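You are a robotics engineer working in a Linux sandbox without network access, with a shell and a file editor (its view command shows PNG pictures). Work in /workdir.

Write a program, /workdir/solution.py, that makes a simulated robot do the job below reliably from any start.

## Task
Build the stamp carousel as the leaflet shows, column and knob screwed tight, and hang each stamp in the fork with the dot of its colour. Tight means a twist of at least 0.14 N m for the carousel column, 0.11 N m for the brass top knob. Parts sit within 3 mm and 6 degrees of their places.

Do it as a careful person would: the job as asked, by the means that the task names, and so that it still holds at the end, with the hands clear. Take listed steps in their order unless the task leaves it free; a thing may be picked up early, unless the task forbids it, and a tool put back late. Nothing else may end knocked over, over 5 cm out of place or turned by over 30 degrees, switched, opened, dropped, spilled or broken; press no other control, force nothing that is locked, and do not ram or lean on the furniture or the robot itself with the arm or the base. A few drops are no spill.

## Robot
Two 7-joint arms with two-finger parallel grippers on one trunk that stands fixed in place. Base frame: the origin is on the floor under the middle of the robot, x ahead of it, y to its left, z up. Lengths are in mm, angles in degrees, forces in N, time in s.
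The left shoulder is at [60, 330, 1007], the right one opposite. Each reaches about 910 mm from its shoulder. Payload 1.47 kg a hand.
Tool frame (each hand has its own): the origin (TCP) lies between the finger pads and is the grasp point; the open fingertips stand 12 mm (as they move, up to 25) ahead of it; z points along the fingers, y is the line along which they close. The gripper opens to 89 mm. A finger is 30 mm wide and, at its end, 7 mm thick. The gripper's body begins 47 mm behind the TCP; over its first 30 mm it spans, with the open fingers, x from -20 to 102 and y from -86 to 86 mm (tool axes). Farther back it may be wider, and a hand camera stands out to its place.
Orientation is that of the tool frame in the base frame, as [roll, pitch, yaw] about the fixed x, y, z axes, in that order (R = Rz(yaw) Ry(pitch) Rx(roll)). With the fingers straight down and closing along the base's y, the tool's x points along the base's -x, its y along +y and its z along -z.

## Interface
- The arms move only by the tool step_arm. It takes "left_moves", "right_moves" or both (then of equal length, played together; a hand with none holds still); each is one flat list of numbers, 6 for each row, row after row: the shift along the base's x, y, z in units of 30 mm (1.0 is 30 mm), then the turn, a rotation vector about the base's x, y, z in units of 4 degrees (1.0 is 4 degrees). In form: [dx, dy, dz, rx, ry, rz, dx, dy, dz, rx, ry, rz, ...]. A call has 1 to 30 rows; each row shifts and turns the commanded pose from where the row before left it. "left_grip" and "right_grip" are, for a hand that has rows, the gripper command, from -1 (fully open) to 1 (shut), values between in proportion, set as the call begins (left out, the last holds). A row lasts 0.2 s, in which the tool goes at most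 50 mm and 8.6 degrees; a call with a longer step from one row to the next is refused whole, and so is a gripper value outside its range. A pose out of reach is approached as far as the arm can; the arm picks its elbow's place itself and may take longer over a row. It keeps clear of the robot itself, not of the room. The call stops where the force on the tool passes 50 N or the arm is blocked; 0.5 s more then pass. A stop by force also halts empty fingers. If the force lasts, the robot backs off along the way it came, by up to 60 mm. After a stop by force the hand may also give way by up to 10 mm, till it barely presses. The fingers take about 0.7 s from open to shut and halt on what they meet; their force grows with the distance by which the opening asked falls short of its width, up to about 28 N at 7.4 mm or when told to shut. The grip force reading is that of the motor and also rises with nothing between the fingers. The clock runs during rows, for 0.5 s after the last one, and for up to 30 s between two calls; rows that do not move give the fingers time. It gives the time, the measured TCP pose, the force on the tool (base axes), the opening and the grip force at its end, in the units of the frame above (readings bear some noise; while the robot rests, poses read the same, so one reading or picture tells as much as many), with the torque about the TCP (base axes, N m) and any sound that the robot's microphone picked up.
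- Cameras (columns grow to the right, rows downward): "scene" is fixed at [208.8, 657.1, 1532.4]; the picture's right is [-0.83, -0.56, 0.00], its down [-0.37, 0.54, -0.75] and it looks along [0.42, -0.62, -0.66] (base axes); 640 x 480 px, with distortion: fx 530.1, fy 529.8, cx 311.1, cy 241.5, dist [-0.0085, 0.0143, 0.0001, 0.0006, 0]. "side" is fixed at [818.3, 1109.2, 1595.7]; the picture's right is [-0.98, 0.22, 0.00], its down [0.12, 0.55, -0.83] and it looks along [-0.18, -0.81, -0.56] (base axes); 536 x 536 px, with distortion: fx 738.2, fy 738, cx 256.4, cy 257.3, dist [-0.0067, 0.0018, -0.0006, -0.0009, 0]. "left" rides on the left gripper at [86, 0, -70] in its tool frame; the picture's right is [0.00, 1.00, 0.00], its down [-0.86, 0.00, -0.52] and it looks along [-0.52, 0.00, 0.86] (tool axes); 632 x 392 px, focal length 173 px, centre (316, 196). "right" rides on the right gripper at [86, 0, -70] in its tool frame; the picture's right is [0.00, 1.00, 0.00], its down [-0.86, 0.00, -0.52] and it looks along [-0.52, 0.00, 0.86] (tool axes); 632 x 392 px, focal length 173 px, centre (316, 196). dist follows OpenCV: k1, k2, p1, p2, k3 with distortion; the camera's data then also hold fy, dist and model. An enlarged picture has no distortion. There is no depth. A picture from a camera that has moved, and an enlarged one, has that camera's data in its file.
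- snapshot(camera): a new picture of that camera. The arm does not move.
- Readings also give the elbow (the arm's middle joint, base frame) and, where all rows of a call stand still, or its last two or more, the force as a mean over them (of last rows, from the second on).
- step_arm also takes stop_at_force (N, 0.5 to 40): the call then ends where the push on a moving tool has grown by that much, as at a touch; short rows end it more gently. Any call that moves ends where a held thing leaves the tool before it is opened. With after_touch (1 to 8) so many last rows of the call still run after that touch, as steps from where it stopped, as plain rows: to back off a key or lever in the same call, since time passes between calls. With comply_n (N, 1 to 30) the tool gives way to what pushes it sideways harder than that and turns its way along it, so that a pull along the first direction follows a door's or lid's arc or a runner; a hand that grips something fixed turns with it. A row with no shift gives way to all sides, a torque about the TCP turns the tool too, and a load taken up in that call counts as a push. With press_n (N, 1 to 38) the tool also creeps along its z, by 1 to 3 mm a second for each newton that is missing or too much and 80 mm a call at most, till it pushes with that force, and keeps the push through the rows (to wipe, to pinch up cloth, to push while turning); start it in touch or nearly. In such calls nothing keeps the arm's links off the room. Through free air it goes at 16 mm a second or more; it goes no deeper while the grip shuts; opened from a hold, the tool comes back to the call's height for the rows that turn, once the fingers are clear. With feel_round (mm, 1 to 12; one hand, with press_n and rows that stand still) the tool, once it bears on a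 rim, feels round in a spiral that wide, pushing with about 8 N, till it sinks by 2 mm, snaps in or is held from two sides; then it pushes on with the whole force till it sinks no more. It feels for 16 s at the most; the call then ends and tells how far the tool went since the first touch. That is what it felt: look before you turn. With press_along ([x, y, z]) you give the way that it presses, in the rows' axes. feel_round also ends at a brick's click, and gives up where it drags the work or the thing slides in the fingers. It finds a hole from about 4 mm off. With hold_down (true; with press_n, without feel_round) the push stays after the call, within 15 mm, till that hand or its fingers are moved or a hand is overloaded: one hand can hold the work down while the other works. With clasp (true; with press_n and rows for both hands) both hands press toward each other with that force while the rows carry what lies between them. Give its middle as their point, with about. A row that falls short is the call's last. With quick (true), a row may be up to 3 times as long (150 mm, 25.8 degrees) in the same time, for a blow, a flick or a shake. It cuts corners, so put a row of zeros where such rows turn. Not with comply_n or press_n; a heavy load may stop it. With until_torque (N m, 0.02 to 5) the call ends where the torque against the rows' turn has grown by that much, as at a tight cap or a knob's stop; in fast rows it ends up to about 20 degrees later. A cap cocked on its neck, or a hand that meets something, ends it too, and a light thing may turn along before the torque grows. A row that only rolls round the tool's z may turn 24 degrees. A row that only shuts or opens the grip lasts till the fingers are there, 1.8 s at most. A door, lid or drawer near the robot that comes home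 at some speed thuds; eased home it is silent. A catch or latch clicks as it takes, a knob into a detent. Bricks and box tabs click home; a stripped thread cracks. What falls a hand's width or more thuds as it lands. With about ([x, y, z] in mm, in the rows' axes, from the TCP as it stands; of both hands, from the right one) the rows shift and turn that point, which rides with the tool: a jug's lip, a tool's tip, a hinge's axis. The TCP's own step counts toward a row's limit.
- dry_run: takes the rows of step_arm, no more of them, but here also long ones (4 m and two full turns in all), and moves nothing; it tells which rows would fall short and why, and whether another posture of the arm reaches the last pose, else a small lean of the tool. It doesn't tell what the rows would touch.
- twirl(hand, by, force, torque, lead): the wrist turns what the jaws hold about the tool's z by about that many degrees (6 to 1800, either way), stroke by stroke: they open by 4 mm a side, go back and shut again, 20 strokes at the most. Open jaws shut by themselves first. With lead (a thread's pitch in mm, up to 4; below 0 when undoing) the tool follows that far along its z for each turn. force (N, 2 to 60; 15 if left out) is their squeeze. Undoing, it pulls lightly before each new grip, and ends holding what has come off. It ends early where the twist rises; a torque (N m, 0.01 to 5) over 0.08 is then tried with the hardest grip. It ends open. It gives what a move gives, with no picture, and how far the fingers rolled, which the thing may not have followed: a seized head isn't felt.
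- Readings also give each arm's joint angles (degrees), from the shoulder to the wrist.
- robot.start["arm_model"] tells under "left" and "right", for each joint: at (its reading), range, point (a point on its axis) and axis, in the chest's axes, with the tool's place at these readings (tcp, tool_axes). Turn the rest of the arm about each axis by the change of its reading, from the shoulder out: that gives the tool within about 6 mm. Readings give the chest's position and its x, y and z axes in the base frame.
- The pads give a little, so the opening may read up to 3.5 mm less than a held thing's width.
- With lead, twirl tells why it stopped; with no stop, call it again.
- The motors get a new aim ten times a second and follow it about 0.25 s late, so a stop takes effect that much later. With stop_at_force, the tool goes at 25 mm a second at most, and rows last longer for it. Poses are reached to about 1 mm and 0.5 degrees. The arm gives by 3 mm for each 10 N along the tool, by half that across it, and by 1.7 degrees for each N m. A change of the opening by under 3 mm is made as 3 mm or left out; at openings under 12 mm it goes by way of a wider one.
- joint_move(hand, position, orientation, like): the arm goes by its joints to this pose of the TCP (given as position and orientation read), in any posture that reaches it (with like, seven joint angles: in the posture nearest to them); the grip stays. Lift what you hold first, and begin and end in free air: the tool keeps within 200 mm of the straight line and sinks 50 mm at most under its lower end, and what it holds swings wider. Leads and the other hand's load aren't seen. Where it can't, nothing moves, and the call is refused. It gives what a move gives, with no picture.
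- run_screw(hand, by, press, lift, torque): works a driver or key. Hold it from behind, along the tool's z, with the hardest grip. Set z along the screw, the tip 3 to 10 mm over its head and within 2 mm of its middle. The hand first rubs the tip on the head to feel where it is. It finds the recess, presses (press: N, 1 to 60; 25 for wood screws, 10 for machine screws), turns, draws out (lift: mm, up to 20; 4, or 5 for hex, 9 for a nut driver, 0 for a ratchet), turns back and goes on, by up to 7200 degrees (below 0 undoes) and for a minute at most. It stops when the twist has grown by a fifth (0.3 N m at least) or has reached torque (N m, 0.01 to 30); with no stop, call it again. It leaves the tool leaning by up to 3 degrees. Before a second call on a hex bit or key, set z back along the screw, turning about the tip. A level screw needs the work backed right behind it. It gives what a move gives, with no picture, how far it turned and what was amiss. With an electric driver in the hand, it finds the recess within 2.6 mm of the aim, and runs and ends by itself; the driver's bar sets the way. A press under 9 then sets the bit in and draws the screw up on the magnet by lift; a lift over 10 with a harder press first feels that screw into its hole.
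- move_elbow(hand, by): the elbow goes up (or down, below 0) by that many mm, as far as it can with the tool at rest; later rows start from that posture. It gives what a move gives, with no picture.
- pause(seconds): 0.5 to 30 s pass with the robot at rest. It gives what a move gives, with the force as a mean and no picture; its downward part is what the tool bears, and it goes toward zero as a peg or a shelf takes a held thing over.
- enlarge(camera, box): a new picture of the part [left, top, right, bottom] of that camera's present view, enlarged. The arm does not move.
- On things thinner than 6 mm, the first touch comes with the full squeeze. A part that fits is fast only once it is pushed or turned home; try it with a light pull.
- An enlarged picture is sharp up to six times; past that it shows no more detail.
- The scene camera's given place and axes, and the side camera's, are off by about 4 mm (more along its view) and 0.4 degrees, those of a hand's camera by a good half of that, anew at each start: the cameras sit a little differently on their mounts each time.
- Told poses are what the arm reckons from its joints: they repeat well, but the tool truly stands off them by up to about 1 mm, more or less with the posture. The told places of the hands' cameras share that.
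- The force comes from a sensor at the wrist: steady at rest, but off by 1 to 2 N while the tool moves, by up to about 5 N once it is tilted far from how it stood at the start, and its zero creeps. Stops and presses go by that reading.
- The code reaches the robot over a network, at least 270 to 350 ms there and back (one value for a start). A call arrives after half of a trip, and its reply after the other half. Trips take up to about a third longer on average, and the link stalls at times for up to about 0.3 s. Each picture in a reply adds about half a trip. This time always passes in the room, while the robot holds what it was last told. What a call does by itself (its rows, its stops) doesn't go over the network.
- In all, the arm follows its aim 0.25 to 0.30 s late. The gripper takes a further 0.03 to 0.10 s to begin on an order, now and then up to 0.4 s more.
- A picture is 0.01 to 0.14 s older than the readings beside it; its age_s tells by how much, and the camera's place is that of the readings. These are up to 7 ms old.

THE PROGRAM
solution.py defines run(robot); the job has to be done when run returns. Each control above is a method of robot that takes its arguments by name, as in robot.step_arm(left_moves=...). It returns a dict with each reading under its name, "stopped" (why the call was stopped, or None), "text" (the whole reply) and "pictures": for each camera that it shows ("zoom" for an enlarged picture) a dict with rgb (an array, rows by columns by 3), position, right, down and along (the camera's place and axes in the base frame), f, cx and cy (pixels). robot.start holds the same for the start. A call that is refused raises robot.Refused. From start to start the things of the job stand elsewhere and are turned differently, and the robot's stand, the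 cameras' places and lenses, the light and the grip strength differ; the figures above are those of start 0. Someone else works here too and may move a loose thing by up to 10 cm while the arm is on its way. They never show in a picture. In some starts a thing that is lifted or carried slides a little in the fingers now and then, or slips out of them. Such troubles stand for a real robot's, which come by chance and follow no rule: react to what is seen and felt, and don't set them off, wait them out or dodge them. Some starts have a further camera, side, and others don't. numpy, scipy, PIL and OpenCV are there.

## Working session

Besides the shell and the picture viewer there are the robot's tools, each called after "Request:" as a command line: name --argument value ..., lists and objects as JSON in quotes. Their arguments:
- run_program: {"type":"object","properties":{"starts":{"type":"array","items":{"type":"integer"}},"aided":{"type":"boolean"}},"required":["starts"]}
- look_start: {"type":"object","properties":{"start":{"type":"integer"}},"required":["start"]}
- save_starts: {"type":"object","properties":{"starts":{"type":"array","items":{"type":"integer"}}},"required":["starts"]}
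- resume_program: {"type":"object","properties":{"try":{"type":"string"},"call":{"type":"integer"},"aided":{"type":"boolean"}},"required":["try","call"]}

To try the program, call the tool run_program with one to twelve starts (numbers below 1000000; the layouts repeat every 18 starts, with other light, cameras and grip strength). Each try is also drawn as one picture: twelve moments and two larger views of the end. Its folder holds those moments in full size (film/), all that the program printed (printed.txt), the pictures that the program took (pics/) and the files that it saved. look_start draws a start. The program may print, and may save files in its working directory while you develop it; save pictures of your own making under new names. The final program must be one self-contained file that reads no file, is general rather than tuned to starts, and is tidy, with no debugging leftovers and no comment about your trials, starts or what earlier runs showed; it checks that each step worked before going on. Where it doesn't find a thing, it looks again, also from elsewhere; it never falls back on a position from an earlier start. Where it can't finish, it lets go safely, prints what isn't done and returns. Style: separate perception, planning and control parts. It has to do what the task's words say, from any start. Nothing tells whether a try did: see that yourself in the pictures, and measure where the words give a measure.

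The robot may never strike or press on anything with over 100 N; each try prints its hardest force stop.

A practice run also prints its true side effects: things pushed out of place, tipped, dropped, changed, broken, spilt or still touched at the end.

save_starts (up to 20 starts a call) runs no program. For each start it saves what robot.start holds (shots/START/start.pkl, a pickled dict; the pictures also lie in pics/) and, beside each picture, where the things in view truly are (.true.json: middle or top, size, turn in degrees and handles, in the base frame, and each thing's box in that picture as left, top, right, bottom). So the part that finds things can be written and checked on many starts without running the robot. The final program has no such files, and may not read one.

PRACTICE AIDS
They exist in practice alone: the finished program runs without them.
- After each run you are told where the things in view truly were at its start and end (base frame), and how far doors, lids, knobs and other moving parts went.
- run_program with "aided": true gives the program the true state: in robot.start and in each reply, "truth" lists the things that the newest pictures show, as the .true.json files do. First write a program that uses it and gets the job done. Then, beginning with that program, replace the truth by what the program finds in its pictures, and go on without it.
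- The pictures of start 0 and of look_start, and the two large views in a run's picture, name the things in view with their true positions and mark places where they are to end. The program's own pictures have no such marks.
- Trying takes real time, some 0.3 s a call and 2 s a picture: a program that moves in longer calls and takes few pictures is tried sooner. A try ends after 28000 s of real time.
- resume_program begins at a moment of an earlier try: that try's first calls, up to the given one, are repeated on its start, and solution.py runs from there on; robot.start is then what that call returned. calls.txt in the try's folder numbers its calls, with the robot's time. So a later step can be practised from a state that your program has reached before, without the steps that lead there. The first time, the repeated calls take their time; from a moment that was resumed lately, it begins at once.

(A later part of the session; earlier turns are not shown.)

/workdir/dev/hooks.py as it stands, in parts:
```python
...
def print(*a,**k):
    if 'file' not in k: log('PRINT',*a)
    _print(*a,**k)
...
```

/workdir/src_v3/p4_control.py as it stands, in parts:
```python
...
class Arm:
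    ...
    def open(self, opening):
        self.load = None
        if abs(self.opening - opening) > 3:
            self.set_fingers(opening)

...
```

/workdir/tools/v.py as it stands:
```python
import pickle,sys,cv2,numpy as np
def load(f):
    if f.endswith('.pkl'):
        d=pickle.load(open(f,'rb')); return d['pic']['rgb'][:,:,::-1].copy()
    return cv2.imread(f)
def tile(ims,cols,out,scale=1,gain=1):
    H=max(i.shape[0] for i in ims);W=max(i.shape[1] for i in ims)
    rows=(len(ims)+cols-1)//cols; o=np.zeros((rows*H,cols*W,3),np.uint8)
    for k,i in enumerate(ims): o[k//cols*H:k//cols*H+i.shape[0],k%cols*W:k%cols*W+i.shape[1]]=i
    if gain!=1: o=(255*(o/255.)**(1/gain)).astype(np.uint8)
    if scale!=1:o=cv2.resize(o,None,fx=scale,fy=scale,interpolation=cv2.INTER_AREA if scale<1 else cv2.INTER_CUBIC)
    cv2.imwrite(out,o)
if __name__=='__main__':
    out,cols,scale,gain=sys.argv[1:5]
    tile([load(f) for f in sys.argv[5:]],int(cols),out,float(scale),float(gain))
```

```bash
cd /workdir; sed -n 300,600p src/p5*; cat dev/hooks.py; cat dev/rp.py; cat tools/ed.py
```

```text
        part.pose = arm.tool @ grasp
        arm.open(opening_for(part))
        lowest = carry(arm.tool, hand_skin(int(opening_for(part))))[:, 2].min()
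        arm.rise(carry(part.pose, part.corners)[:, 2].max() - lowest + 18)

    def set_down(self, target):
        """Lower the held part at the target until the table bears it, and let go."""
        arm = self.arm
        part = arm.load[0]
        self.travel(raised(holding_pose(part, target, arm.load[1]), 30))
        self.measure_load()
        goal = holding_pose(part, target, arm.load[1])
        arm.move(np.r_[goal[:2], max(arm.q[2], goal[2] + 15), goal[3:]])
        if not arm.feel(raised(goal, 5), 3.0, 3.0) and not arm.feel(raised(goal, -25), 2.5):
            raise Trouble("the table was not felt under the " + part.name)
        is_as_planned = abs(arm.q[2] - goal[2]) < 5 and lean_of(target) < 30
        self.release()
        part.pose = frame(part.spot, yaw_of(part.pose) * (len(part.yaws) > 1))
        part.is_lost = not is_as_planned

    def doubt(self, shape=None):
        """Random costs, so that a plan that has failed is not made again."""
        return self.chance.uniform(0, 3 * self.failures, shape)

    def plan_carry(self, part, turn_costs, keep_off):
        if part.is_fallen:
            return plan_righting(self.scene, part, self.doubt)
        bias = self.doubt((len(SHOULDERS), len(LEANS), len(SPINS)))
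        bias += np.array([self.arms[hand] is not self.arm for hand in SHOULDERS])[:, None, None]
        return plan_transfer(self.scene, part, turn_costs, bias, keep_off)

    def fetch(self, part, turn_costs=None, keep_off=None):
        """Get the part into a hand that can mount it, by way of the table if need be; returns the pose
        that it is to have. With keep_off, it is only put down again, away from that thing."""
        scene, checked, measured_by = self.scene, set(), None
        for _ in range(9):
            for lost in (scene.foot, part):
                if lost.pose is None or lost.is_lost:
                    self.find(lost)
            if part in scene.stamps and not keep_off:
                self.read_label(part)
            try:
                plan = self.plan_carry(part, turn_costs, keep_off)
            except Crowded:
                if keep_off or not self.make_room(part):
                    raise
                continue
            if plan.is_final and measured_by != plan.hand:
                turn, measured_by = inverse(scene.seat(part)) @ plan.target, self.use(plan.hand).hand
                self.measure_carousel(holding_pose(part, plan.target, plan.grasp))
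                plan.target = scene.seat(part) @ turn
            if self.pick(part, plan, checked):
                if plan.is_final:
                    return plan.target
                self.set_down(plan.target)
                if keep_off and np.linalg.norm(part.spot - keep_off.spot) > 120 + part.radius:
                    return None
        raise Trouble("the %s could not be taken" % part.name)

    def make_room(self, part):
        """Move away the nearest loose thing that may be in the hand's way. Returns whether there was one."""
        scene = self.scene
        near = [other for other in scene.placed(without=[part, scene.leaflet, scene.foot])
                if not other.mounted and np.linalg.norm(other.spot - part.spot) < 110 + other.radius]
        if near:
            self.fetch(min(near, key=lambda other: np.linalg.norm(other.spot - part.spot)), keep_off=part)
        return bool(near)

    def retake(self, part):
        """Take a part that sits askew or too high on the carousel, and lift it a little."""
        hand, grasp = plan_retake(self.scene, part, self.doubt)
        arm = self.use(hand)
        arm.open(opening_for(part))
        self.travel(within_reach(hand, [raised(holding_pose(part, part.pose, grasp), hover_for(part))])[0])
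        self.grip(part, grasp)
        arm.feel(raised(arm.q, 5), 6.0, 2.5)
        self.measure_load()

    # ---- the leaflet's steps ----

    def poke(self, aim, start, depth):
        """From a height over the aim, lower the held part to a lesser one. Returns where the hand got."""
        arm = self.arm
        above = np.r_[arm.q[:2], aim[2] + start, arm.q[3:]]
        arm.play(np.concatenate([arm.line(above, 4.0)[1:], [raised(aim, start)]]))
        arm.feel(raised(aim, depth), 3.0, 1.0 if start - depth < 10 else 1.4)
        return arm.tool[:3, 3]

    def thread_on(self, part, seat, rest):
        """Put the held part on its peg, where it comes to rest so high over its seat. Where it catches
        on a rim, it is lifted and tried at the likeliest other spot."""
        arm, rims = self.arm, RIMS[part.name]
        top, last = rims[0][0], rims[-1][0]
        self.travel(within_reach(arm.hand, [raised(holding_pose(part, seat, arm.load[1]), top + 24)])[0])
        self.measure_load()
        goal, free_force = holding_pose(part, seat, arm.load[1]), arm.reading("force")
        # A touch well off the middle tells how high the peg's top really is.
        beside = shifted(goal, (rims[0][1] + 2.5) * heading(goal[3] + 90))
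        felt = self.poke(beside, top + 10, top - 6)[2] - top
        if abs(felt - goal[2]) > 4.5:
            raise Trouble("the %s's peg was not felt where it should be" % part.name)
        goal[2], search = felt, PegSearch([gap for _, gap in rims])
        for _ in range(20):
            offset = self.poke(shifted(goal, search.best_offset()), top + 2.5, last - 3.5) - goal[:3]
            if offset[2] < last - 1.5:
                arm.sink(goal[2] + rest, free_force)
                if arm.q[2] - goal[2] < rest + min(5.0, (last - rest) / 2):
                    return
            if offset[2] > top + 1:
                goal[2] += offset[2] - top
            search.note_catch(offset, int(np.argmin([abs(offset[2] - height) for height, _ in rims])))
        raise Trouble("the %s would not go on" % part.name)

    def mount(self, part, rest):
        """Put a part on the carousel and let go; the peg's place as it was felt is taken over."""
        scene = self.scene
        was_let_go_over_seat = part.is_lost and part.pose is not None and np.linalg.norm(part.spot - scene.foot.spot) < 15
        height = self.feel_top(part) if was_let_go_over_seat else None
        if height is None:
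            seat = self.fetch(part, wheel_turn_costs(scene) if part is scene.wheel else 0 * SPINS)
        else:
            seat = scene.seat(part) @ frame(yaw=yaw_of(part.pose))
            part.pose, part.is_lost = frame(height * UP) @ seat, False
            self.retake(part)
        self.thread_on(part, seat, rest)
        held = self.arm.tool @ self.arm.load[1]
        self.note(scene.foot, frame(on_table(held[:3, 3])), [])
        part.pose, part.mounted = scene.seat(part) @ frame(rest * UP, yaw_of(held)), True
        self.arm.open(opening_for(part))

    def fasten(self, part):
        """Put on the column or the knob, screw it tight, and see that it has gone right down."""
        scene = self.scene
        lead, rest, tight = THREADS[part.name]
        if not part.mounted:
            self.mount(part, rest)
        hand, q = plan_upright(scene, part, self.arm.hand if self.arm else None)
        arm = self.use(hand)
        arm.open(opening_for(part))
        if np.linalg.norm(arm.q[:3] - q[:3]) > 12:
            self.travel(raised(q, hover_for(part)))
        arm.move(np.r_[q[:3], arm.q[3], 0])
        for _ in range(int(rest / lead / 2) + 3):
            if arm.twirl(by=720, force=25, torque=tight + 0.06, lead=lead)["stopped"]:
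                break
        part.pose = scene.seat(part)
        twist = self.tighten(part, tight + 0.06)
        arm.open(opening_for(part))
        arm.rise(hover_for(part) - 10)
        if twist < tight + 0.015:
            raise Trouble("the %s took a twist of only %.2f N m" % (part.name, twist))
        height = self.feel_top(part)
        if height is None or height > 2.7:
            raise Trouble("the %s is not felt to be right down" % part.name)

    def tighten(self, part, aim):
        """Turn on with the hardest grip until the wrist feels the twist aimed at. Returns the most felt."""
        arm = self.arm
        arm.open(part.width + 10)
        q = plan_upright(self.scene, part, arm.hand)[1] + (0, 0, 0, 20, 0)
        arm.follow(np.array([arm.q, q]))
        slack, most = arm.twist(), 0.0
        arm.set_fingers(0)
        if abs(arm.opening - part.width) > 3.5:
            part.mounted, part.is_lost = False, True
            return 0.0
        for _ in range(16):
            arm.play([arm.q - (0, 0, 0, 2.5, 0)])
            most = max(most, abs(arm.twist() - slack))
            if most >= aim:
                break
        return most

    def put_wheel(self):
        """Move away what the wheel would overhang or crowd, and put it on the column."""
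        scene = self.scene
        for part in [scene.knob, *scene.stamps]:
            if part.pose is not None and np.linalg.norm(part.spot - scene.foot.spot) < 132:
                self.fetch(part, keep_off=scene.foot)
        if not scene.wheel.mounted:
            self.mount(scene.wheel, 0.0)
        self.arm.rise(hover_for(scene.wheel) - 10)

    def slide_in(self, stamp):
        """Carry the stamp to the mouth of its fork, and along the fork to its end."""
        seat = self.fetch(stamp, np.where(SPINS == 0, 0, np.inf))
        arm, way_out = self.arm, entry_shift(self.scene, seat)
        self.travel(shifted(holding_pose(stamp, seat, arm.load[1]), way_out))
        self.measure_load()
        goal = holding_pose(stamp, seat, arm.load[1])
        arm.move(shifted(goal, way_out))
        if arm.feel(raised(goal, ENTRY_LIFT), 2.5, 2.5):
            raise Trouble("the %s met something on its way into the fork" % stamp.name)

    def hang(self, stamp):
        """Hang a stamp in its fork, or put it right there."""
        if stamp.mounted or stamp.is_lost:
            self.review()
        if stamp not in self.unhung:
            return
        if stamp.mounted:
            self.retake(stamp)
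            self.arm.feel(raised(holding_pose(stamp, self.scene.seat(stamp), self.arm.load[1]), 5), 2.5)
        else:
            self.slide_in(stamp)
        if not self.arm.feel(raised(holding_pose(stamp, self.scene.seat(stamp), self.arm.load[1]), -6), 2.0):
            raise Trouble("the wheel was not felt under the %s's head" % stamp.name)
        self.release()
        stamp.mounted = True
        self.review()
        if stamp in self.unhung:
            raise Trouble("the %s does not hang right" % stamp.name)

    # ---- the whole ----

    def leave_wheel(self):
        """Draw a held stamp out of its fork, or from under the wheel."""
        arm = self.arm
        offset = (arm.tool @ arm.load[1])[:3, 3] - self.scene.wheel.place
        radius = np.hypot(*offset[:2])
        if radius < ENTRY_RING - 3 and offset[2] < 0:
            arm.feel(raised(arm.q, np.clip(PLATE - STAMP_HANG + ENTRY_LIFT - offset[2], 0.1, 12)), 4.0, 3.0)
            arm.feel(shifted(arm.q, offset * (1, 1, 0) * (ENTRY_RING / radius - 1)), 4.0, 3.0)

    def recover(self):
        """After a trouble: get the hand into free air, and put back on the table whatever it holds."""
        arm = self.arm
        if arm.load and arm.load[0] in self.scene.stamps and self.scene.wheel.mounted:
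            self.leave_wheel()
        if arm.q[2] < 1100:
            arm.feel(within_reach(arm.hand, [raised(arm.q, 45)])[0], 6.0, 4.0)
        if self.use(arm.hand).load:
            self.set_down(plan_rest(self.scene, arm.hand, arm.q, arm.load))

    def attempt(self, step, tries=5):
        """Do a step, trying again after troubles. Returns whether it was done."""
        for self.failures in range(tries):
            try:
                if self.is_troubled and self.arm:
                    self.recover()
                self.is_troubled = False
                step()
                return True
            except Trouble as trouble:
                self.is_troubled = True
                print("Trouble:", trouble)
        return False

    def build(self):
        """Follow the leaflet. Returns what is left undone."""
        scene = self.scene
        steps = [("find the foot", self.get_ready), ("find the parts", self.take_stock),
                 ("screw the column on", partial(self.fasten, scene.column)), ("put the wheel on", self.put_wheel),
                 ("screw the knob on", partial(self.fasten, scene.knob))]
        while steps and self.attempt(steps[0][1], tries=7):
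            steps.pop(0)
        for stamp in [] if steps else 4 * scene.stamps:
            if stamp in self.unhung:
                self.attempt(partial(self.hang, stamp), tries=3)
        return [name for name, _ in steps] + ["hang the " + stamp.name for stamp in self.unhung]

    def let_go(self):
        """The last resort: lower the load where it is until something bears it, and open the fingers."""
        arm = self.arm
        arm.feel(np.r_[arm.q[:2], TABLE + FINGERTIP, arm.q[3:]], 3.0, 3.0)
        self.release()

    def leave(self):
        """Put down what is held and take the hands away."""
        if not self.attempt(self.park) and self.arm.load:
            self.is_troubled = False
            self.attempt(self.let_go, tries=1)
            self.attempt(self.park)


def run(robot):
    job = Job(robot)
    undone = job.build()
    job.leave()
    print("Not done: " + ", ".join(undone) if undone else "The carousel is built.")


# ======== DEV HOOKS ========
import pickle, time, os, traceback
np.set_printoptions(precision=2,suppress=True,linewidth=220)
_LOG=open('log.txt','w'); _S=dict(job=None,truth={},n=0,fit=0,t=0,depth=0)
def log(*a):
    print('%4d %6.1f'%(_S['n'],_S['t']),' '*_S['depth'],*a,file=_LOG); _LOG.flush()
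_TN={'leaflet':'stamp carousel leaflet','foot':'iron carousel foot','wheel':'carousel wheel','column':'carousel column','knob':'brass top knob'}
def _err(part,pose):
    t=_S['truth'].get(_TN.get(part.name,part.name.replace('stamp','office stamp')))
    if not t or pose is None: return ''
    c=carry(pose,(0,0,part.height/2)); m=60 if part.name=='wheel' else 360
    y=((yaw_of(pose)-t['yaw']-(30 if m==60 else 0)+m/2)%m-m/2) if len(part.yaws)>1 else 0
    return 'ERR %s yaw %.1f tilt %s'%(c-t['centre'],y,t['tilt'])
def _short(a):
    if isinstance(a,Part): return a.name
    if isinstance(a,Transfer): return 'T(%s to %s lean %d %s)'%(a.hand,wrap(tool_pose(a.target@inverse(a.grasp))*[0,0,0,1,1])[3:].round(),lean_of(a.target),a.target[:3,3].round())+str(a.is_final)
    if isinstance(a,np.ndarray): return str(a[:3,3].round(1))+' %.1f/%.1f'%(yaw_of(a),lean_of(a)) if a.shape==(4,4) else (str(a.round(1)) if a.size<7 else '')
    if isinstance(a,(list,dict,set,Picture)): return ''
    if isinstance(a,tuple): return '('+','.join(_short(x) for x in a)+')'
    if isinstance(a,float): return '%.2f'%a
    return str(a)
def _trace(cls,name,post=None):
    f=getattr(cls,name)
    def g(self,*a,**k):
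        log('>',name,*map(_short,a)); _S['depth']+=1
        try: r=f(self,*a,**k)
        finally: _S['depth']-=1
        x=post(self,a,r) if post else ''
        if r is not None and not isinstance(r,(Picture,list)) or x: log('<',name,_short(r),x)
        return r
    setattr(cls,name,g)
for _n in 'get_ready take_stock survey find look_round read_label pick grip set_down fetch thread_on mount fasten tighten put_wheel hang slide_in retake release feel_top recover make_room leave_wheel let_go park'.split()+list(globals().get('_MORE',[])):
    if hasattr(Job,_n): _trace(Job,_n)
_trace(Job,'calibrate',lambda s,a,r:'cam %s %s foot %s'%(s.arm.camera.error[:3,3],Rotation.from_matrix(s.arm.camera.error[:3,:3]).as_rotvec(degrees=True),_err(s.scene.foot,s.scene.foot.pose)))
_trace(Job,'review',lambda s,a,r:str([p.name[:3] for p in s.unhung if p.mounted or p.is_lost])+' '+_err(s.scene.wheel,s.scene.wheel.pose))
_trace(Job,'poke',lambda s,a,r:'')
_trace(Job,'measure_carousel')
_ml=Job.measure_load
def _measure_load(s,*a,**k):
    part,g0=s.arm.load; r=_ml(s,*a,**k); g1=s.arm.load[1]; G=(0,0,part.grip_height)
    log('load',part.name,'d',carry(g1,G)-carry(g0,G),'rot',Rotation.from_matrix(g1[:3,:3]@g0[:3,:3].T).as_rotvec(degrees=True),'end',g1[:3,3]-g0[:3,3],'w',s.arm.opening,_err(part,s.arm.tool@g1)); return r
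Job.measure_load=_measure_load
_fu=find_resting
def find_resting(scene,part,pictures,area,stance):
    s,p=_fu(scene,part,pictures,area,stance); log('seen',part.name,'%.2f'%s,_short(p) if p is not None else '',_err(part,p)); return s,p
_fn=find_near
def find_near(scene,part,pictures,pose,*a):
    s,p=_fn(scene,part,pictures,pose,*a); log('near',part.name,'%.2f'%s,'d',p[:3,3]-pose[:3,3],_err(part,p)); return s,p
_ff=find_in_fingers
def find_in_fingers(scene,picture):
    s,g=_ff(scene,picture); log('infingers %.2f'%s,'before',_err(picture.load[0],picture.tool@picture.load[1])); return s,g
_mt=Job.gone_neighbours
def _moved(s,part):
    r=_mt(s,part)
    if r: log('MOVED?',[p.name for p in r])
    return r
Job.gone_neighbours=_moved
_call=Arm.call
def _c(s,control,**k):
    r=_call(s,control,**k); _S['n']+=1; _S['t']=r.get('time',_S['t'])
    for t in r.get('truth') or []: _S['truth'][t['name']]=t
    if control not in('enlarge','snapshot'):
        o={a:b for a,b in k.items() if 'moves' not in a and a!='hand'}; n=len(k.get(s.hand+'_moves',[]))//6
        log('.',s.hand[0],control[:5],n,o or '',np.r_[s.tool[:3,3],wrap(tool_pose(s.tool)[3:])].round(1),'F',s.reading('force'),'tw %.3f'%s.twist(),'w',s.opening,'el',s.reading('elbow')[2],'J',s.reading('joint angles')[[0,2,4,5,6]].round(),
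            *[(a,r[a]) for a in r if a in('fingers rolled',) or 'sound' in a or 'heard' in a],'STOP '+r['stopped'].replace('the force on the tool changed by as much as was asked','touch')[:110].split('; the commanded')[0] if r.get('stopped') else '')
    return r
Arm.call=_c
_pi=Picture.__init__
def _pinit(s,camera,data,*a,**k):
    _pi(s,camera,data,*a,**k); s.rgb=data['rgb']; s.n=_S['n']; s.raw=data
Picture.__init__=_pinit
_fit=Look.fit
def _f(s,pose,*a,**k):
    r=_fit(s,pose,*a,**k); os.makedirs('fit',exist_ok=True); _S['fit']+=1
    if len(s.pictures)<3:
      for pic,cover in s:
        im=(255*(pic.rgb[:,:,::-1]/255.)**(1/1.4)).astype(np.uint8).copy()
        for P,c in((pose,(0,0,255)),(r,(0,255,0))):
            pts=carry(P,outline(pic,s.part.marks,P,2.0)[0])
            if len(pts):
              for p in pic.project(pts[pic.shows(cover,pts)]): cv2.circle(im,(int(p[0]*16),int(p[1]*16)),12,c,-1,cv2.LINE_AA,4)
        cv2.imwrite('fit/%04d_%s.jpg'%(pic.n,s.part.name.split()[0]),im)
    return r
Look.fit=_f
def _dump(job,name):
    st=dict(scene=job.scene,cams={h:a.camera for h,a in job.arms.items()},loads={h:a.load for h,a in job.arms.items()},hand=job.arm and job.arm.hand)
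    def plain(o):
        if isinstance(o,Part): return o.name
    d=dict(poses={p.name:(p.pose,p.mounted,p.label,p.is_lost) for p in job.scene.parts},scene={k:v for k,v in job.scene.__dict__.items() if k in('forks','table_span','is_surveyed','dot_misfits')},
           cams={h:a.camera.__dict__ for h,a in job.arms.items()},loads={h:a.load and (a.load[0].name,a.load[1]) for h,a in job.arms.items()},hand=st['hand'],truth=_S['truth'])
    os.makedirs('st',exist_ok=True); pickle.dump(d,open('st/%s.pkl'%name,'wb'))
def _restore(job,f):
    d=pickle.load(open(f,'rb')); by={p.name:p for p in job.scene.parts}
    for n,(a,b,c,e) in d['poses'].items(): by[n].pose,by[n].mounted,by[n].label,by[n].is_lost=a,b,c,e
    job.uncalibrated=[]; job.unhung=[p for p in job.scene.stamps if not p.mounted]
    job.scene.__dict__.update(d['scene'])
    for h,a in job.arms.items():
        a.camera.__dict__.update(d['cams'][h]); a.load=d['loads'][h] and (by[d['loads'][h][0]],d['loads'][h][1]); a.grip_width=a.opening
    job.arm=d['hand'] and job.arms[d['hand']]
_ap=Arm.picture
def _pic(s,*a,**k):
    r=_ap(s,*a,**k); _dump(_S['job'],'p%04d'%_S['n']); pickle.dump(dict(data=dict(r.raw,rgb=cv2.imencode('.png',r.rgb)[1]),opening=r.opening,hand=s.hand),open('st/i%04d.pkl'%_S['n'],'wb')); return r
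Arm.picture=_pic
_att=Job.attempt
def _attempt(s,step,*a,**k):
    _S['step']=_S.get('step',-1)+1
    if _RESUME and _S['step']<_RESUME[1]: return True
    if _STOP is not None and _S['step']>=_STOP: return False
    _dump(s,'step%02d'%_S['step']); log('=== STEP',_S['step'],'call',_S['n'])
    return _att(s,step,*a,**k)
Job.attempt=_attempt
_print=print
def print(*a,**k):
    if 'file' not in k: log('PRINT',*a)
    _print(*a,**k)
_ji=Job.__init__
def _jinit(s,robot):
    _ji(s,robot); _S['job']=s
    if _RESUME: _restore(s,'/workdir/runs/%s/st/step%02d.pkl'%_RESUME[:2]); _S['n']=_RESUME[2]
Job.__init__=_jinit
_run=run
def run(robot):
    for t in robot.start.get('truth') or []: _S['truth'][t['name']]=t
    t0=time.process_time()
    try: _run(robot)
    except Exception:
        log(traceback.format_exc()); _print(traceback.format_exc()[-400:])
    if robot.start.get('truth'):
        for c in ('scene','left','right'):
            for t in robot.snapshot(camera=c).get('truth') or []: _S['truth'][t['name']]=t
        T=_S['truth']; C=lambda n:np.array(T[n]['centre']); F=C(_TN['foot']); o=[]
        for n,z in (('column',893.5),('wheel',940.5),('knob',965.5)):
            d=C(_TN[n])-F
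            if np.hypot(*d[:2])>1.6 or abs(C(_TN[n])[2]-z)>1.6 or T[_TN[n]]['tilt']>2: o.append('%s %s'%(n,d))
        for c in COLOURS:
            t=T[c+' office stamp']; d=C(c+' office stamp')-F; a=np.degrees(np.arctan2(d[1],d[0])); e=(np.hypot(*d[:2])-56.6,t['centre'][2]-916,float(wrap(t['yaw']-a-90)),t['tilt'])
            log('FINAL',c,np.array(e))
            if abs(e[0])>2 or abs(e[1])>1.1 or abs(e[2])>4 or e[3]>2: o.append('%s %s'%(c,np.array(e).round(1)))
        _print('CHECK',*(o or ['ok']))
    _print('end t=%.0f calls=%d cpu=%.0f'%(_S['t'],_S['n'],time.process_time()-t0))

# ---- fault injection: open the fingers once, at a chosen moment ----
if _FAULT:
    _play=Arm.play
    def _p(s,poses,*a,**k):
        F=_S.setdefault('faults',None)
        if F is None:
            rng=np.random.default_rng(int(abs(s.robot.start['left_position'][0]*10+s.robot.start['right_position'][1]*1000)))
            F=_S['faults']={n:int(rng.choice(v)) for n,v in _FAULT[int(rng.integers(len(_FAULT)))].items()}; _print('FAULTS',F)
        n=s.load and s.load[0].name.split()[0]
        if n in F:
            F[n]-=1
            if F[n]<0:
                del F[n]; log('INJECT',n)
                if len(poses)>6: _play(s,poses[:len(poses)//2],rests=0)
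                s.set_fingers(s.opening+14); s.call('pause',seconds=1.0); s.set_fingers(0); s.check_load()
        return _play(s,poses,*a,**k)
    Arm.play=_p
exec(open('/workdir/dev/off.py').read())
def state(run,n):
    d=pickle.load(open('runs/%s/st/p%04d.pkl'%(run,n),'rb')); S=Scene(); by={p.name:p for p in S.parts}
    for k,(a,b,c,e) in d['poses'].items():
        if k in by: by[k].pose,by[k].mounted,by[k].label,by[k].is_lost=a,b,c,e
    S.__dict__.update(d['scene']); cams={}
    for h in d['cams']: cams[h]=Camera(); cams[h].__dict__.update(d['cams'][h])
    loads={h:l and (by[l[0]],l[1]) for h,l in d['loads'].items()}
    return S,cams,loads,d['truth'],by
def pic(run,n,cams,loads=None):
    e=pickle.load(open('runs/%s/st/i%04d.pkl'%(run,n),'rb')); data=dict(e['data']); data['rgb']=cv2.imdecode(data['rgb'],1)
    p=Picture(cams[e['hand']],data,e['opening'],loads and loads[e['hand']]); p.rgb=data['rgb']; p.hand=e['hand']; p.n=n; return p
def pics(run): return sorted(int(f[-8:-4]) for f in glob.glob('runs/%s/st/i*.pkl'%run))
def save(name,ims,cols=2,scale=1.0):
    h=max(i.shape[0] for i in ims); w=max(i.shape[1] for i in ims); rows=-(-len(ims)//cols); out=np.zeros((rows*h,cols*w,3),np.uint8)
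    for k,i in enumerate(ims):
        if i.ndim==2: i=np.dstack([(np.clip(i,0,1)*255).astype(np.uint8)]*3)
        out[k//cols*h:k//cols*h+i.shape[0],k%cols*w:k%cols*w+i.shape[1]]=i
    cv2.imwrite('view/%s.png'%name,cv2.resize(out,None,fx=scale,fy=scale,interpolation=cv2.INTER_AREA))
def terr(part,pose,T):
    t=T.get(tname(part)); return carry(pose,(0,0,part.height/2))-t['centre']
def edit(f,pairs):
    s=open(f).read()
    for a,b in pairs:
        assert s.count(a)==1,(f,s.count(a),a[:70])
        s=s.replace(a,b)
    open(f,'w').write(s)
def between(f,a,b,new):
    s=open(f).read(); i=s.index(a); j=s.index(b,i) if b else len(s)
    open(f,'w').write(s[:i]+new+s[j:])
P1,P2,P3,P4,P5=['/workdir/src/'+n+'.py' for n in('p1_models','p2_perception','p3_planning','p4_control','p5_job')]
```

```bash
cd /workdir; cat dev/off.py; cat tools/lg.sh; ls runs | tail -30; ls runs/015_start9; for s in 3 4 7 9 10; do echo == $s; cat runs/015_start$s/printed.txt | head -30; done
```

```text
import sys,glob,pickle,time,importlib.util
sys.path[:0]=['tools']
src=''.join(open(f).read() for f in sorted(glob.glob('/workdir/src/p*.py')))
exec(compile(src,'sol','exec'),globals())
from v import tile
np.set_printoptions(precision=2,suppress=True,linewidth=200)
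TN={'leaflet':'stamp carousel leaflet','foot':'iron carousel foot','wheel':'carousel wheel','column':'carousel column','knob':'brass top knob'}
def tname(p): return TN.get(p.name,p.name.replace('stamp','office stamp'))
def LP(f,cam,hand):
    d=pickle.load(open(f,'rb')); p=Picture(cam,d['pic'],d['state'][hand+'_width']); p.rgb=d['pic']['rgb']; return p
def draw(pic,items,gain=1.4,cover=None):
    im=(255*(pic.rgb[:,:,::-1]/255.)**(1/gain)).astype(np.uint8).copy()
    if cover is not None: im[cover>4000]=im[cover>4000]//2+np.array([0,0,90],np.uint8)
    for solids,pose in items:
        rim,_=outline(pic,solids,pose,3.0)
        for p in pic.project(carry(pose,rim)): cv2.circle(im,(int(p[0]*16),int(p[1]*16)),10,(0,255,0),-1,cv2.LINE_AA,4)
    return im
def loadD(d):
    R=pickle.load(open(d+'/D.pkl','rb')); cams={h:Camera() for h in SHOULDERS}; out=[]
    for e in R['D']:
        data=dict(e['data']); data['rgb']=cv2.imdecode(data['rgb'],1); p=Picture(cams[e['hand']],data,e['opening']); p.rgb=data['rgb']; p.tag=e['tag']; p.hand=e['hand']; p.truth=e['truth']; out.append(p)
    for h in cams: learn_table_tint([p for p in out if p.hand==h and p.tag=='survey'])
    S=Scene(); S.leaflet.pose=R['leaflet']; T=out[-1].truth
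    for p in S.parts[1:]: t=T[tname(p)]; p.pose=frame([*t['centre'][:2],800],t['yaw']+(30 if p is S.wheel else 0))
    S.is_surveyed=True
    return S,cams,out
def camstr(c): return '%s %s'%(c.error[:3,3],Rotation.from_matrix(c.error[:3,:3]).as_rotvec(degrees=True))
def loadC(d):
    S,cams,P=loadD(d); cal=pickle.load(open('dev/cal12.pkl','rb'))
    for h in cams: cams[h].error=cal[d,h]
    return S,cams,P
#!/bin/bash
# lg.sh run from to : compact log between calls
awk -v a=$2 -v b=$3 '$1>=a && $1<=b' runs/$1/log.txt | sed -E 's/^ *([0-9]+) +[0-9.]+ +/\1 /; s/ el [0-9.]+ J \[[^]]*\]//; s/ +/ /g; s/STOP stopped in row ([0-9]+) \([a-z]+ hand\):/STOP \1/; s/\{.stop_at_force.: ([0-9.]+)\}/f\1/; s/step_ //' | cut -c1-${4:-170}
012_start44
012_start46
012_start47
012_start50
012_start53
013_start36
014_start0
014_start1
014_start10
014_start11
014_start2
014_start3
014_start4
014_start5
014_start6
014_start7
014_start8
014_start9
015_start0
015_start1
015_start10
015_start11
015_start2
015_start3
015_start4
015_start5
015_start6
015_start7
015_start8
015_start9
calls.txt
film
film.png
fit
log.txt
pics
printed.txt
solution.py
st
== 3
Trouble: the yellow stamp slipped out of the fingers
The carousel is built.
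CHECK yellow [-2.1  0.  -0.7  0. ] blue [  0.9   0.  -10.9   0. ]
end t=1048 calls=352 cpu=35
== 4
Trouble: the blue stamp slipped out of the fingers
Trouble: the blue stamp slipped out of the fingers
Trouble: there is no free way for the right hand
Trouble: the blue stamp slipped out of the fingers
The carousel is built.
CHECK purple [2.1 0.  0.3 0. ]
end t=1309 calls=436 cpu=48
== 7
Trouble: the black stamp slipped out of the fingers
The carousel is built.
CHECK black [  1.4   0.  178.6   0. ]
end t=1082 calls=357 cpu=35
== 9
Trouble: the purple stamp slipped out of the fingers
Trouble: the purple stamp was not found
Trouble: the purple stamp was not found
Trouble: the black stamp slipped out of the fingers
Trouble: the black stamp's label can't be seen
Trouble: the black stamp's label can't be seen
Trouble: the purple stamp was not found
Trouble: the purple stamp was not found
Trouble: the purple stamp was not found
Trouble: the black stamp's label can't be seen
Trouble: the black stamp's label can't be seen
Trouble: the black stamp's label can't be seen
Trouble: the purple stamp was not found
Trouble: the purple stamp was not found
Trouble: the purple stamp was not found
Trouble: the black stamp's label can't be seen
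Trouble: the black stamp's label can't be seen
Trouble: the black stamp's label can't be seen
Trouble: the purple stamp was not found
Trouble: the purple stamp was not found
Trouble: the purple stamp was not found
Trouble: the black stamp's label can't be seen
Trouble: the black stamp's label can't be seen
Trouble: the black stamp's label can't be seen
Not done: hang the purple stamp, hang the black stamp
CHECK yellow [ 0.2  0.  -8.4  0. ] purple [ 333.9 -904.   -80.2   89. ] black [  79.4  -79.  -169.2    0. ]
end t=1784 calls=651 cpu=153
== 10
Trouble: the wheel slipped out of the fingers
Trouble: the black stamp slipped out of the fingers
Trouble: the black stamp's label can't be seen
Trouble: the black stamp's label can't be seen
Trouble: the black stamp's label can't be seen
Trouble: the black stamp's label can't be seen
Trouble: the black stamp's label can't be seen
Trouble: the black stamp's label can't be seen
Trouble: the black stamp's label can't be seen
Trouble: the black stamp's label can't be seen
Trouble: the black stamp's label can't be seen
Trouble: the black stamp's label can't be seen
Trouble: the black stamp's label can't be seen
Not done: hang the black stamp
CHECK black [  64.1 -904.  -168.5   89. ]
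end t=1098 calls=364 cpu=102
```

View /workdir/runs/015_start9/film.png

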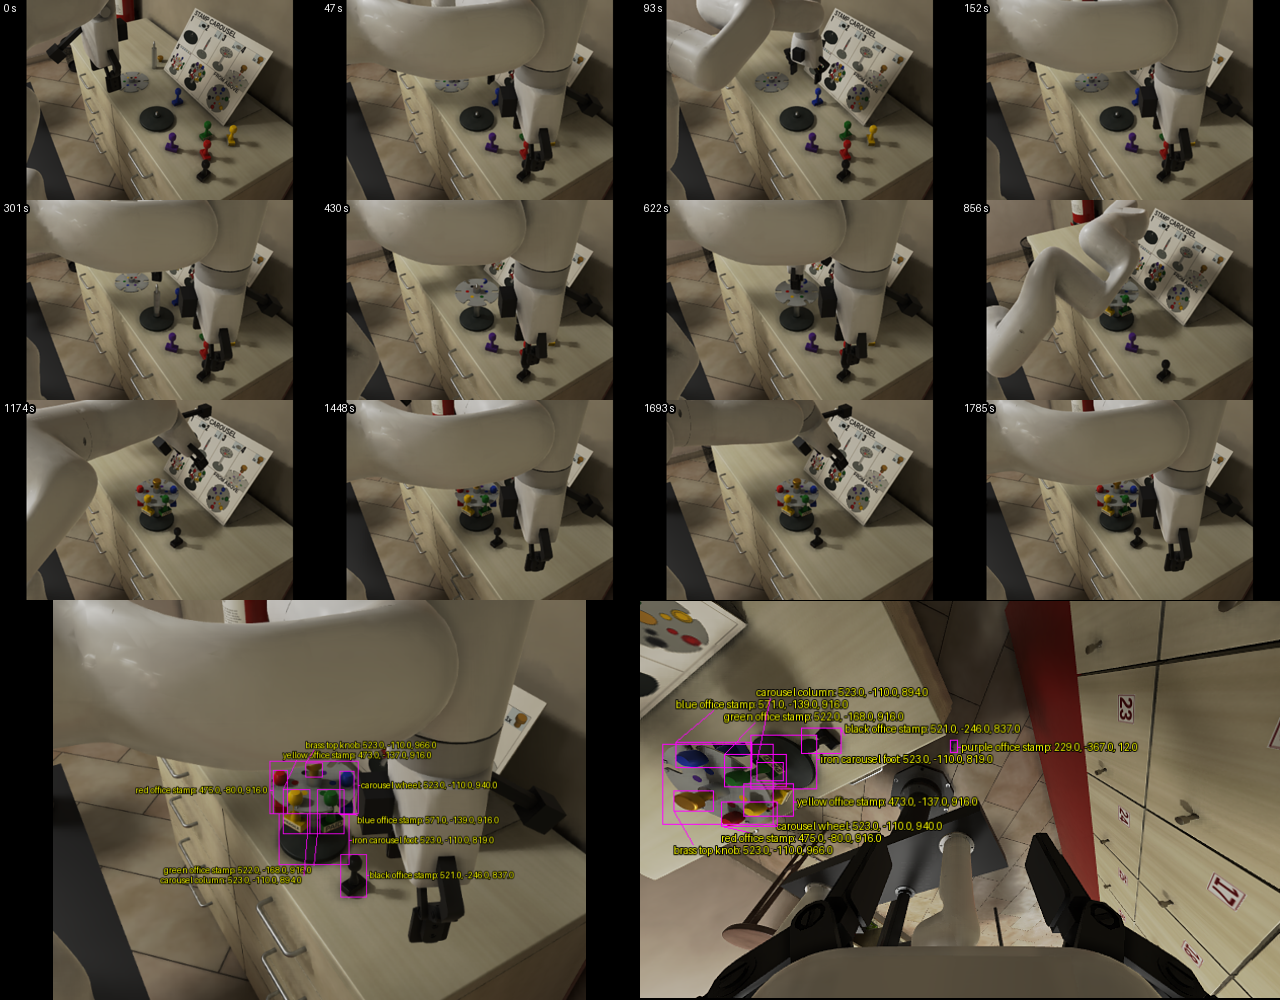

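```bash
cd /workdir; for s in 3 4 7 9 10; do echo == $s; grep -n "slipped" runs/015_start$s/log.txt | awk '{print $2}' | while read n; do tools/lg.sh 015_start$s $((n-3)) $((n)) 150 | grep -v "infingers\|seen" | tail -5; tools/lg.sh 015_start$s $n $((n+12)) 150 | grep "seen" | head -3; echo; done; done
```

```text
== 3
204 < pick True 
204 < fetch [595. -31.5 879. ] -44.9/0.0 
205 . r 12 [564.4 -64.6 971.4 45.3 -0.3] F [ 0. -0.3 0.2] tw -0.010 w 0.0 ('heard', 'thud') STOP 10 the held thing left the tool
205 PRINT Trouble: the yellow stamp slipped out of the fingers
205 > recover
215 seen yellow stamp 0.77 [560.9 -94.9 800. ] -74.6/0.0 ERR [0.87 0.06 0. ] yaw 0.4 tilt 0
215 seen yellow stamp 0.25 [574. -90.8 810.2] -73.0/88.4 ERR [-21.35 -6.62 -25.75] yaw 2.0 tilt 0
215 seen yellow stamp 0.30 [557.9 -76.3 822.2] -83.8/99.1 ERR [ 1.84 -17.58 -20.61] yaw -8.8 tilt 0

== 4
252 < pick True 
252 < fetch [462.1 172.5 879. ] -103.9/0.0 
253 . r 27 [492.1 -61.3 972.3 3.1 0.1] F [0.4 0. 1. ] tw 0.020 w 0.0 ('heard', 'thud') STOP 14 the held thing left the tool
253 PRINT Trouble: the blue stamp slipped out of the fingers
253 > recover
263 seen blue stamp 0.58 [ 549.2 -149.7 800. ] 109.4/0.0 ERR [-3.84 -7.74 21. ] yaw 0.4 tilt 99
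263 seen blue stamp 0.52 [ 539. -104.5 810.2] 18.0/88.4 ERR [-2.53 2.37 -4.75] yaw -91.0 tilt 99
263 seen blue stamp 0.71 [ 539.3 -104.7 822.2] -72.2/99.1 ERR [-2.6 2.46 0.39] yaw 178.8 tilt 99

275 < pick True 
275 > set_down [ 545.8 -103.7 797. ] -90.0/0.0
276 . r 22 [ 552.9 -121.6 926.5 96.9 -7.2] F [ 0.4 -0.1 0.7] tw 0.026 w 0.0 STOP 13 the held thing left the tool
276 PRINT Trouble: the blue stamp slipped out of the fingers
276 > recover
288 seen blue stamp 0.49 [517. -47.4 800. ] 99.9/0.0 ERR [ 8.04 9.6 25. ] yaw -83.1 tilt 89
288 seen blue stamp 0.82 [508.7 -95.2 810.2] -178.7/88.4 ERR [-1.09 -1.18 -0.75] yaw -1.7 tilt 89
288 seen blue stamp 0.61 [519.8 -92.2 822.2] 102.4/99.1 ERR [3.03 0.5 4.39] yaw -80.6 tilt 89

353 < pick True 
353 > set_down [ 424.6 -270.6 810.2] -150.0/88.4
354 . l 14 [479.9 -72.9 885.8 -80.7 -0.2] F [ 0.3 -0.3 0.5] tw 0.040 w 0.0 STOP 4 the held thing left the tool
354 PRINT Trouble: the blue stamp slipped out of the fingers
354 > recover
366 seen blue stamp 0.50 [500.5 -17.3 800. ] 86.7/0.0 ERR [-6.51 13.68 25. ] yaw -97.3 tilt 89
366 seen blue stamp 0.84 [508.6 -69.3 810.2] -176.0/88.4 ERR [-1.03 -1.39 -0.75] yaw 0.0 tilt 89
366 seen blue stamp 0.65 [508.6 -66.1 822.2] 94.4/99.1 ERR [-1.2 1.33 4.39] yaw -89.6 tilt 89

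== 7
300 < pick True 
300 < fetch [464.5 117.4 879. ] -44.7/0.0 
301 . r 22 [565.5 -0.1 972.3 30.6 0.1] F [ 0.2 0.1 -0.3] tw -0.030 w 0.0 ('heard', 'thud') STOP 11 the held thing left the tool
301 PRINT Trouble: the black stamp slipped out of the fingers
301 > recover
311 seen black stamp 0.48 [543. -80.8 800. ] 39.4/0.0 ERR [ 5.96 2.23 21. ] yaw -5.6 tilt 99
311 seen black stamp 0.53 [564.1 -57.2 810.2] -45.0/88.4 ERR [ 0.92 -0.36 -4.75] yaw -90.0 tilt 99
311 seen black stamp 0.74 [564.2 -57.7 822.2] -135.7/99.1 ERR [ 1.04 -0.18 0.39] yaw 179.3 tilt 99

== 9
288 < pick True 
288 < fetch [572.2 -83. 879. ] 119.0/0.0 
289 . r 23 [ 494.7 -257.7 990.5 24.3 0.2] F [ 1. -0.4 -1.1] tw -0.010 w 0.0 STOP 4 the held thing left the tool
289 PRINT Trouble: the purple stamp slipped out of the fingers
289 > recover
299 seen purple stamp 0.08 [ 410.4 -275.2 800. ] -90.2/0.0 ERR [181.38 91.75 825. ] yaw 38.8 tilt 89
299 seen purple stamp 0.08 [ 375.4 -238.7 810.2] 33.8/88.4 ERR [166.95 97.57 799.25] yaw 162.8 tilt 89
299 seen purple stamp 0.07 [ 350.8 -270.8 822.2] -17.3/99.1 ERR [156.72 85.34 804.39] yaw 111.7 tilt 89

365 < pick True 
365 < fetch [523.7 -53.5 879. ] 179.0/0.0 
366 . r 28 [ 522. -206.1 1093.5 64.5 -0.2] F [ 1.2 0.1 -0.1] tw -0.000 w 0.0 ('heard', 'thud') STOP 15 the held thing left the tool
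366 PRINT Trouble: the black stamp slipped out of the fingers
366 > recover
376 seen black stamp 0.78 [ 520. -246.1 800. ] 10.2/0.0 ERR [-0.95 -0.13 0. ] yaw -179.8 tilt 0
376 seen black stamp 0.40 [ 426. -113. 810.2] -13.2/88.4 ERR [-103.43 96.95 -25.75] yaw 156.8 tilt 0
376 seen black stamp 0.46 [ 541.9 -241.1 822.2] -158.6/99.1 ERR [-13.08 -8.46 -20.61] yaw 11.4 tilt 0

== 10
100 < fetch [524.6 -21.2 930. ] -0.0/0.0 
100 > thread_on wheel [524.6 -21.2 930. ] -0.0/0.0 0.00
101 . l 17 [560.5 169.6 942.4 -24.3 -0.3] F [-0.5 0.6 -0.8] tw 0.000 w 0.0 STOP 5 the held thing left the tool
101 PRINT Trouble: the wheel slipped out of the fingers
101 > recover
107 seen wheel 0.89 [560. 168.9 800. ] -2.1/0.0 ERR [-0.01 0.91 -0.5 ] yaw -0.1 tilt 0

316 < pick True 
316 < fetch [510.7 34.7 879. ] -165.9/0.0 
317 . r 30 [ 495. -91.4 1093.1 70.1 -0.1] F [-1.7 0.2 -0.3] tw 0.011 w 0.0 ('heard', 'thud') STOP 17 the held thing left the tool
317 PRINT Trouble: the black stamp slipped out of the fingers
317 > recover
327 seen black stamp 0.28 [ 409.7 -197.2 800. ] 90.4/0.0 ERR [ -11.25 -112.24 825. ] yaw -42.6 tilt 89
327 seen black stamp 0.31 [399.5 -52.5 810.2] 4.4/88.4 ERR [-18.61 -4.34 799.25] yaw -128.6 tilt 89
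327 seen black stamp 0.23 [513.6 -77.9 822.2] -9.9/99.1 ERR [128.61 0.85 804.39] yaw -142.9 tilt 89
```

```bash
cd /workdir; python3 - <<'E'
import json,glob,numpy as np
for s in range(18):
    f=glob.glob('shots/%d/pics/*scene*.true.json'%s) or glob.glob('shots/%d/*scene*.true.json'%s)
    T=json.load(open(f[0])); T=T if isinstance(T,list) else T.get('things',T)
    d={t['name']:t for t in T}
    print(s,' '.join('%s(%d,%d)'%(n.replace(' office stamp','').split()[-1][:4],*t['centre'][:2]) for n,t in d.items()))
E
```

```text
0 foot(675,92) whee(571,346) red(589,-125) yell(521,45) gree(586,-257) blue(708,-124) purp(733,-284) blac(790,-194) colu(729,321) knob(761,393)
1 foot(564,144) whee(544,399) red(717,-266) yell(586,-14) gree(654,-170) blue(509,-265) purp(565,-79) blac(475,-63) colu(700,287) knob(465,159)
2 foot(675,-134) whee(645,46) red(700,-414) yell(656,-276) gree(728,-305) blue(556,-230) purp(609,-394) blac(762,-408) colu(765,55) knob(695,166)
3 foot(635,9) whee(521,196) red(501,-100) yell(552,-230) gree(647,-271) blue(740,-239) purp(469,45) blac(639,-119) colu(675,300) knob(579,311)
4 foot(518,159) whee(470,353) red(568,-129) yell(626,-33) gree(436,-83) blue(725,-192) purp(421,-213) blac(393,113) colu(729,373) knob(624,286)
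5 foot(621,-10) whee(578,172) red(561,-188) yell(652,-177) gree(632,-342) blue(468,69) purp(523,-245) blac(539,-313) colu(683,173) knob(801,284)
6 foot(625,26) whee(604,302) red(605,-168) yell(584,162) gree(704,-167) blue(673,-262) purp(604,-242) blac(528,-91) colu(734,259) knob(629,-96)
7 foot(504,158) whee(482,366) red(609,-173) yell(431,-73) gree(496,-193) blue(503,25) purp(549,-119) blac(679,-76) colu(639,351) knob(627,-1) leaf(770,186)
8 foot(524,93) whee(569,287) red(486,-77) yell(702,-259) gree(577,-253) blue(543,-33) purp(673,-90) blac(564,-180) colu(693,168) knob(714,275)
9 foot(523,-110) whee(547,148) red(571,-336) yell(684,-329) gree(624,-272) blue(639,-73) purp(494,-257) blac(520,-393) colu(686,193) knob(740,229)
10 foot(525,-22) whee(561,170) red(496,-234) yell(749,-276) gree(578,-224) blue(626,-161) purp(544,-160) blac(485,-347) colu(683,208) knob(431,150)
11 foot(587,6) whee(548,190) red(603,-205) yell(595,-365) gree(527,-220) blue(480,-86) purp(604,-97) blac(654,-347) colu(805,199) knob(680,105)
12 foot(537,-24) whee(510,283) red(672,-211) yell(538,122) gree(503,-244) blue(648,-75) purp(611,-147) blac(498,-162) colu(701,349) knob(663,242)
13 foot(622,132) whee(557,358) red(642,-281) yell(676,-28) gree(655,-165) blue(520,-109) purp(596,-69) blac(862,-207) colu(695,301) knob(748,393)
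14 foot(623,-37) whee(576,217) red(579,-173) yell(580,-275) gree(656,-320) blue(519,-164) purp(704,-167) blac(684,-245) colu(736,179) knob(812,247)
15 foot(636,35) whee(600,239) red(697,-302) yell(612,-160) gree(797,-360) blue(688,-137) purp(623,-296) blac(511,-245) colu(731,237) knob(735,178)
16 foot(632,-96) whee(554,178) red(470,-305) yell(517,-123) gree(599,29) blue(693,-325) purp(566,-251) blac(575,-365) colu(730,196) knob(489,-64) leaf(820,-58)
17 foot(660,102) whee(595,364) red(523,-99) yell(635,-80) gree(633,-167) blue(543,39) purp(670,-254) blac(560,-49) colu(742,352) knob(690,-28)
```

```bash
cd /workdir; grep -n "knob" runs/015_start8/log.txt | cut -c1-190 | sed -n 1,60p
```

```text
52:  51  125.1   seen knob 0.88 [713.9 274.  800. ] -0.0/0.0 ERR [-0.12 -1.04  0.3 ] yaw 0.0 tilt 0
177: 134  409.0  > fasten knob
178: 134  409.0   > mount knob 6.00
179: 134  409.0    > fetch knob 
184: 138  415.8     > pick knob T(left to [-30.   0.] lean 0 [524.  93. 952.])True 
186: 141  420.4      seen knob 0.80 [714.9 274.3 800. ] -0.0/0.0 ERR [ 0.89 -0.71  0.3 ] yaw 0.0 tilt 0
187: 141  420.4      > grip knob [-0.  -0.  30.5] 90.0/180.0
194: 147  433.0  PRINT Trouble: the grip on the knob failed
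197: 148  436.5  > fasten knob
198: 148  436.5   > mount knob 6.00
199: 148  436.5    > fetch knob 
200: 148  436.5     > find knob
201: 148  436.5      > look_round knob 130
205: 153  446.5       seen knob 0.87 [787.6 258.4 800. ] -0.0/0.0 ERR [ 0.63 -0.56  0.3 ] yaw 0.0 tilt 0
206: 153  446.5       seen knob 0.41 [783.1 245.9 814. ] 64.1/90.0 ERR [ 1.9  -1.18  1.  ] yaw 0.0 tilt 0
207: 153  446.5       seen knob 0.58 [802.6 245.5 807.4] 136.5/68.2 ERR [ 6.64 -5.04 -0.63] yaw 0.0 tilt 0
208: 153  446.5       seen knob 0.91 [790.5 257.8 826.6] -0.0/180.0 ERR [ 3.52 -1.19  0.3 ] yaw 0.0 tilt 0
210: 153  446.5     > make_room knob
212: 153  446.5  PRINT Trouble: no grasp can bring the knob to its place
215: 154  454.7  > fasten knob
216: 154  454.7   > mount knob 6.00
217: 154  454.7    > fetch knob 
218: 154  454.7     > make_room knob
220: 154  454.7  PRINT Trouble: no grasp can bring the knob to its place
223: 155  461.9  > fasten knob
224: 155  461.9   > mount knob 6.00
225: 155  461.9    > fetch knob 
226: 155  461.9     > make_room knob
228: 155  461.9  PRINT Trouble: no grasp can bring the knob to its place
230: 155  461.9  > fasten knob
231: 155  461.9   > mount knob 6.00
232: 155  461.9    > fetch knob 
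233: 155  461.9     > make_room knob
235: 155  461.9  PRINT Trouble: no grasp can bring the knob to its place
237: 155  461.9  > fasten knob
238: 155  461.9   > mount knob 6.00
239: 155  461.9    > fetch knob 
240: 155  461.9     > make_room knob
242: 155  461.9  PRINT Trouble: no grasp can bring the knob to its place
244: 155  461.9  > fasten knob
245: 155  461.9   > mount knob 6.00
246: 155  461.9    > fetch knob 
247: 155  461.9     > make_room knob
249: 155  461.9  PRINT Trouble: no grasp can bring the knob to its place
254: 156  480.5  PRINT Not done: screw the knob on, hang the red stamp, hang the yellow stamp, hang the green stamp, hang the blue stamp, hang the purple stamp, hang the black stamp
```

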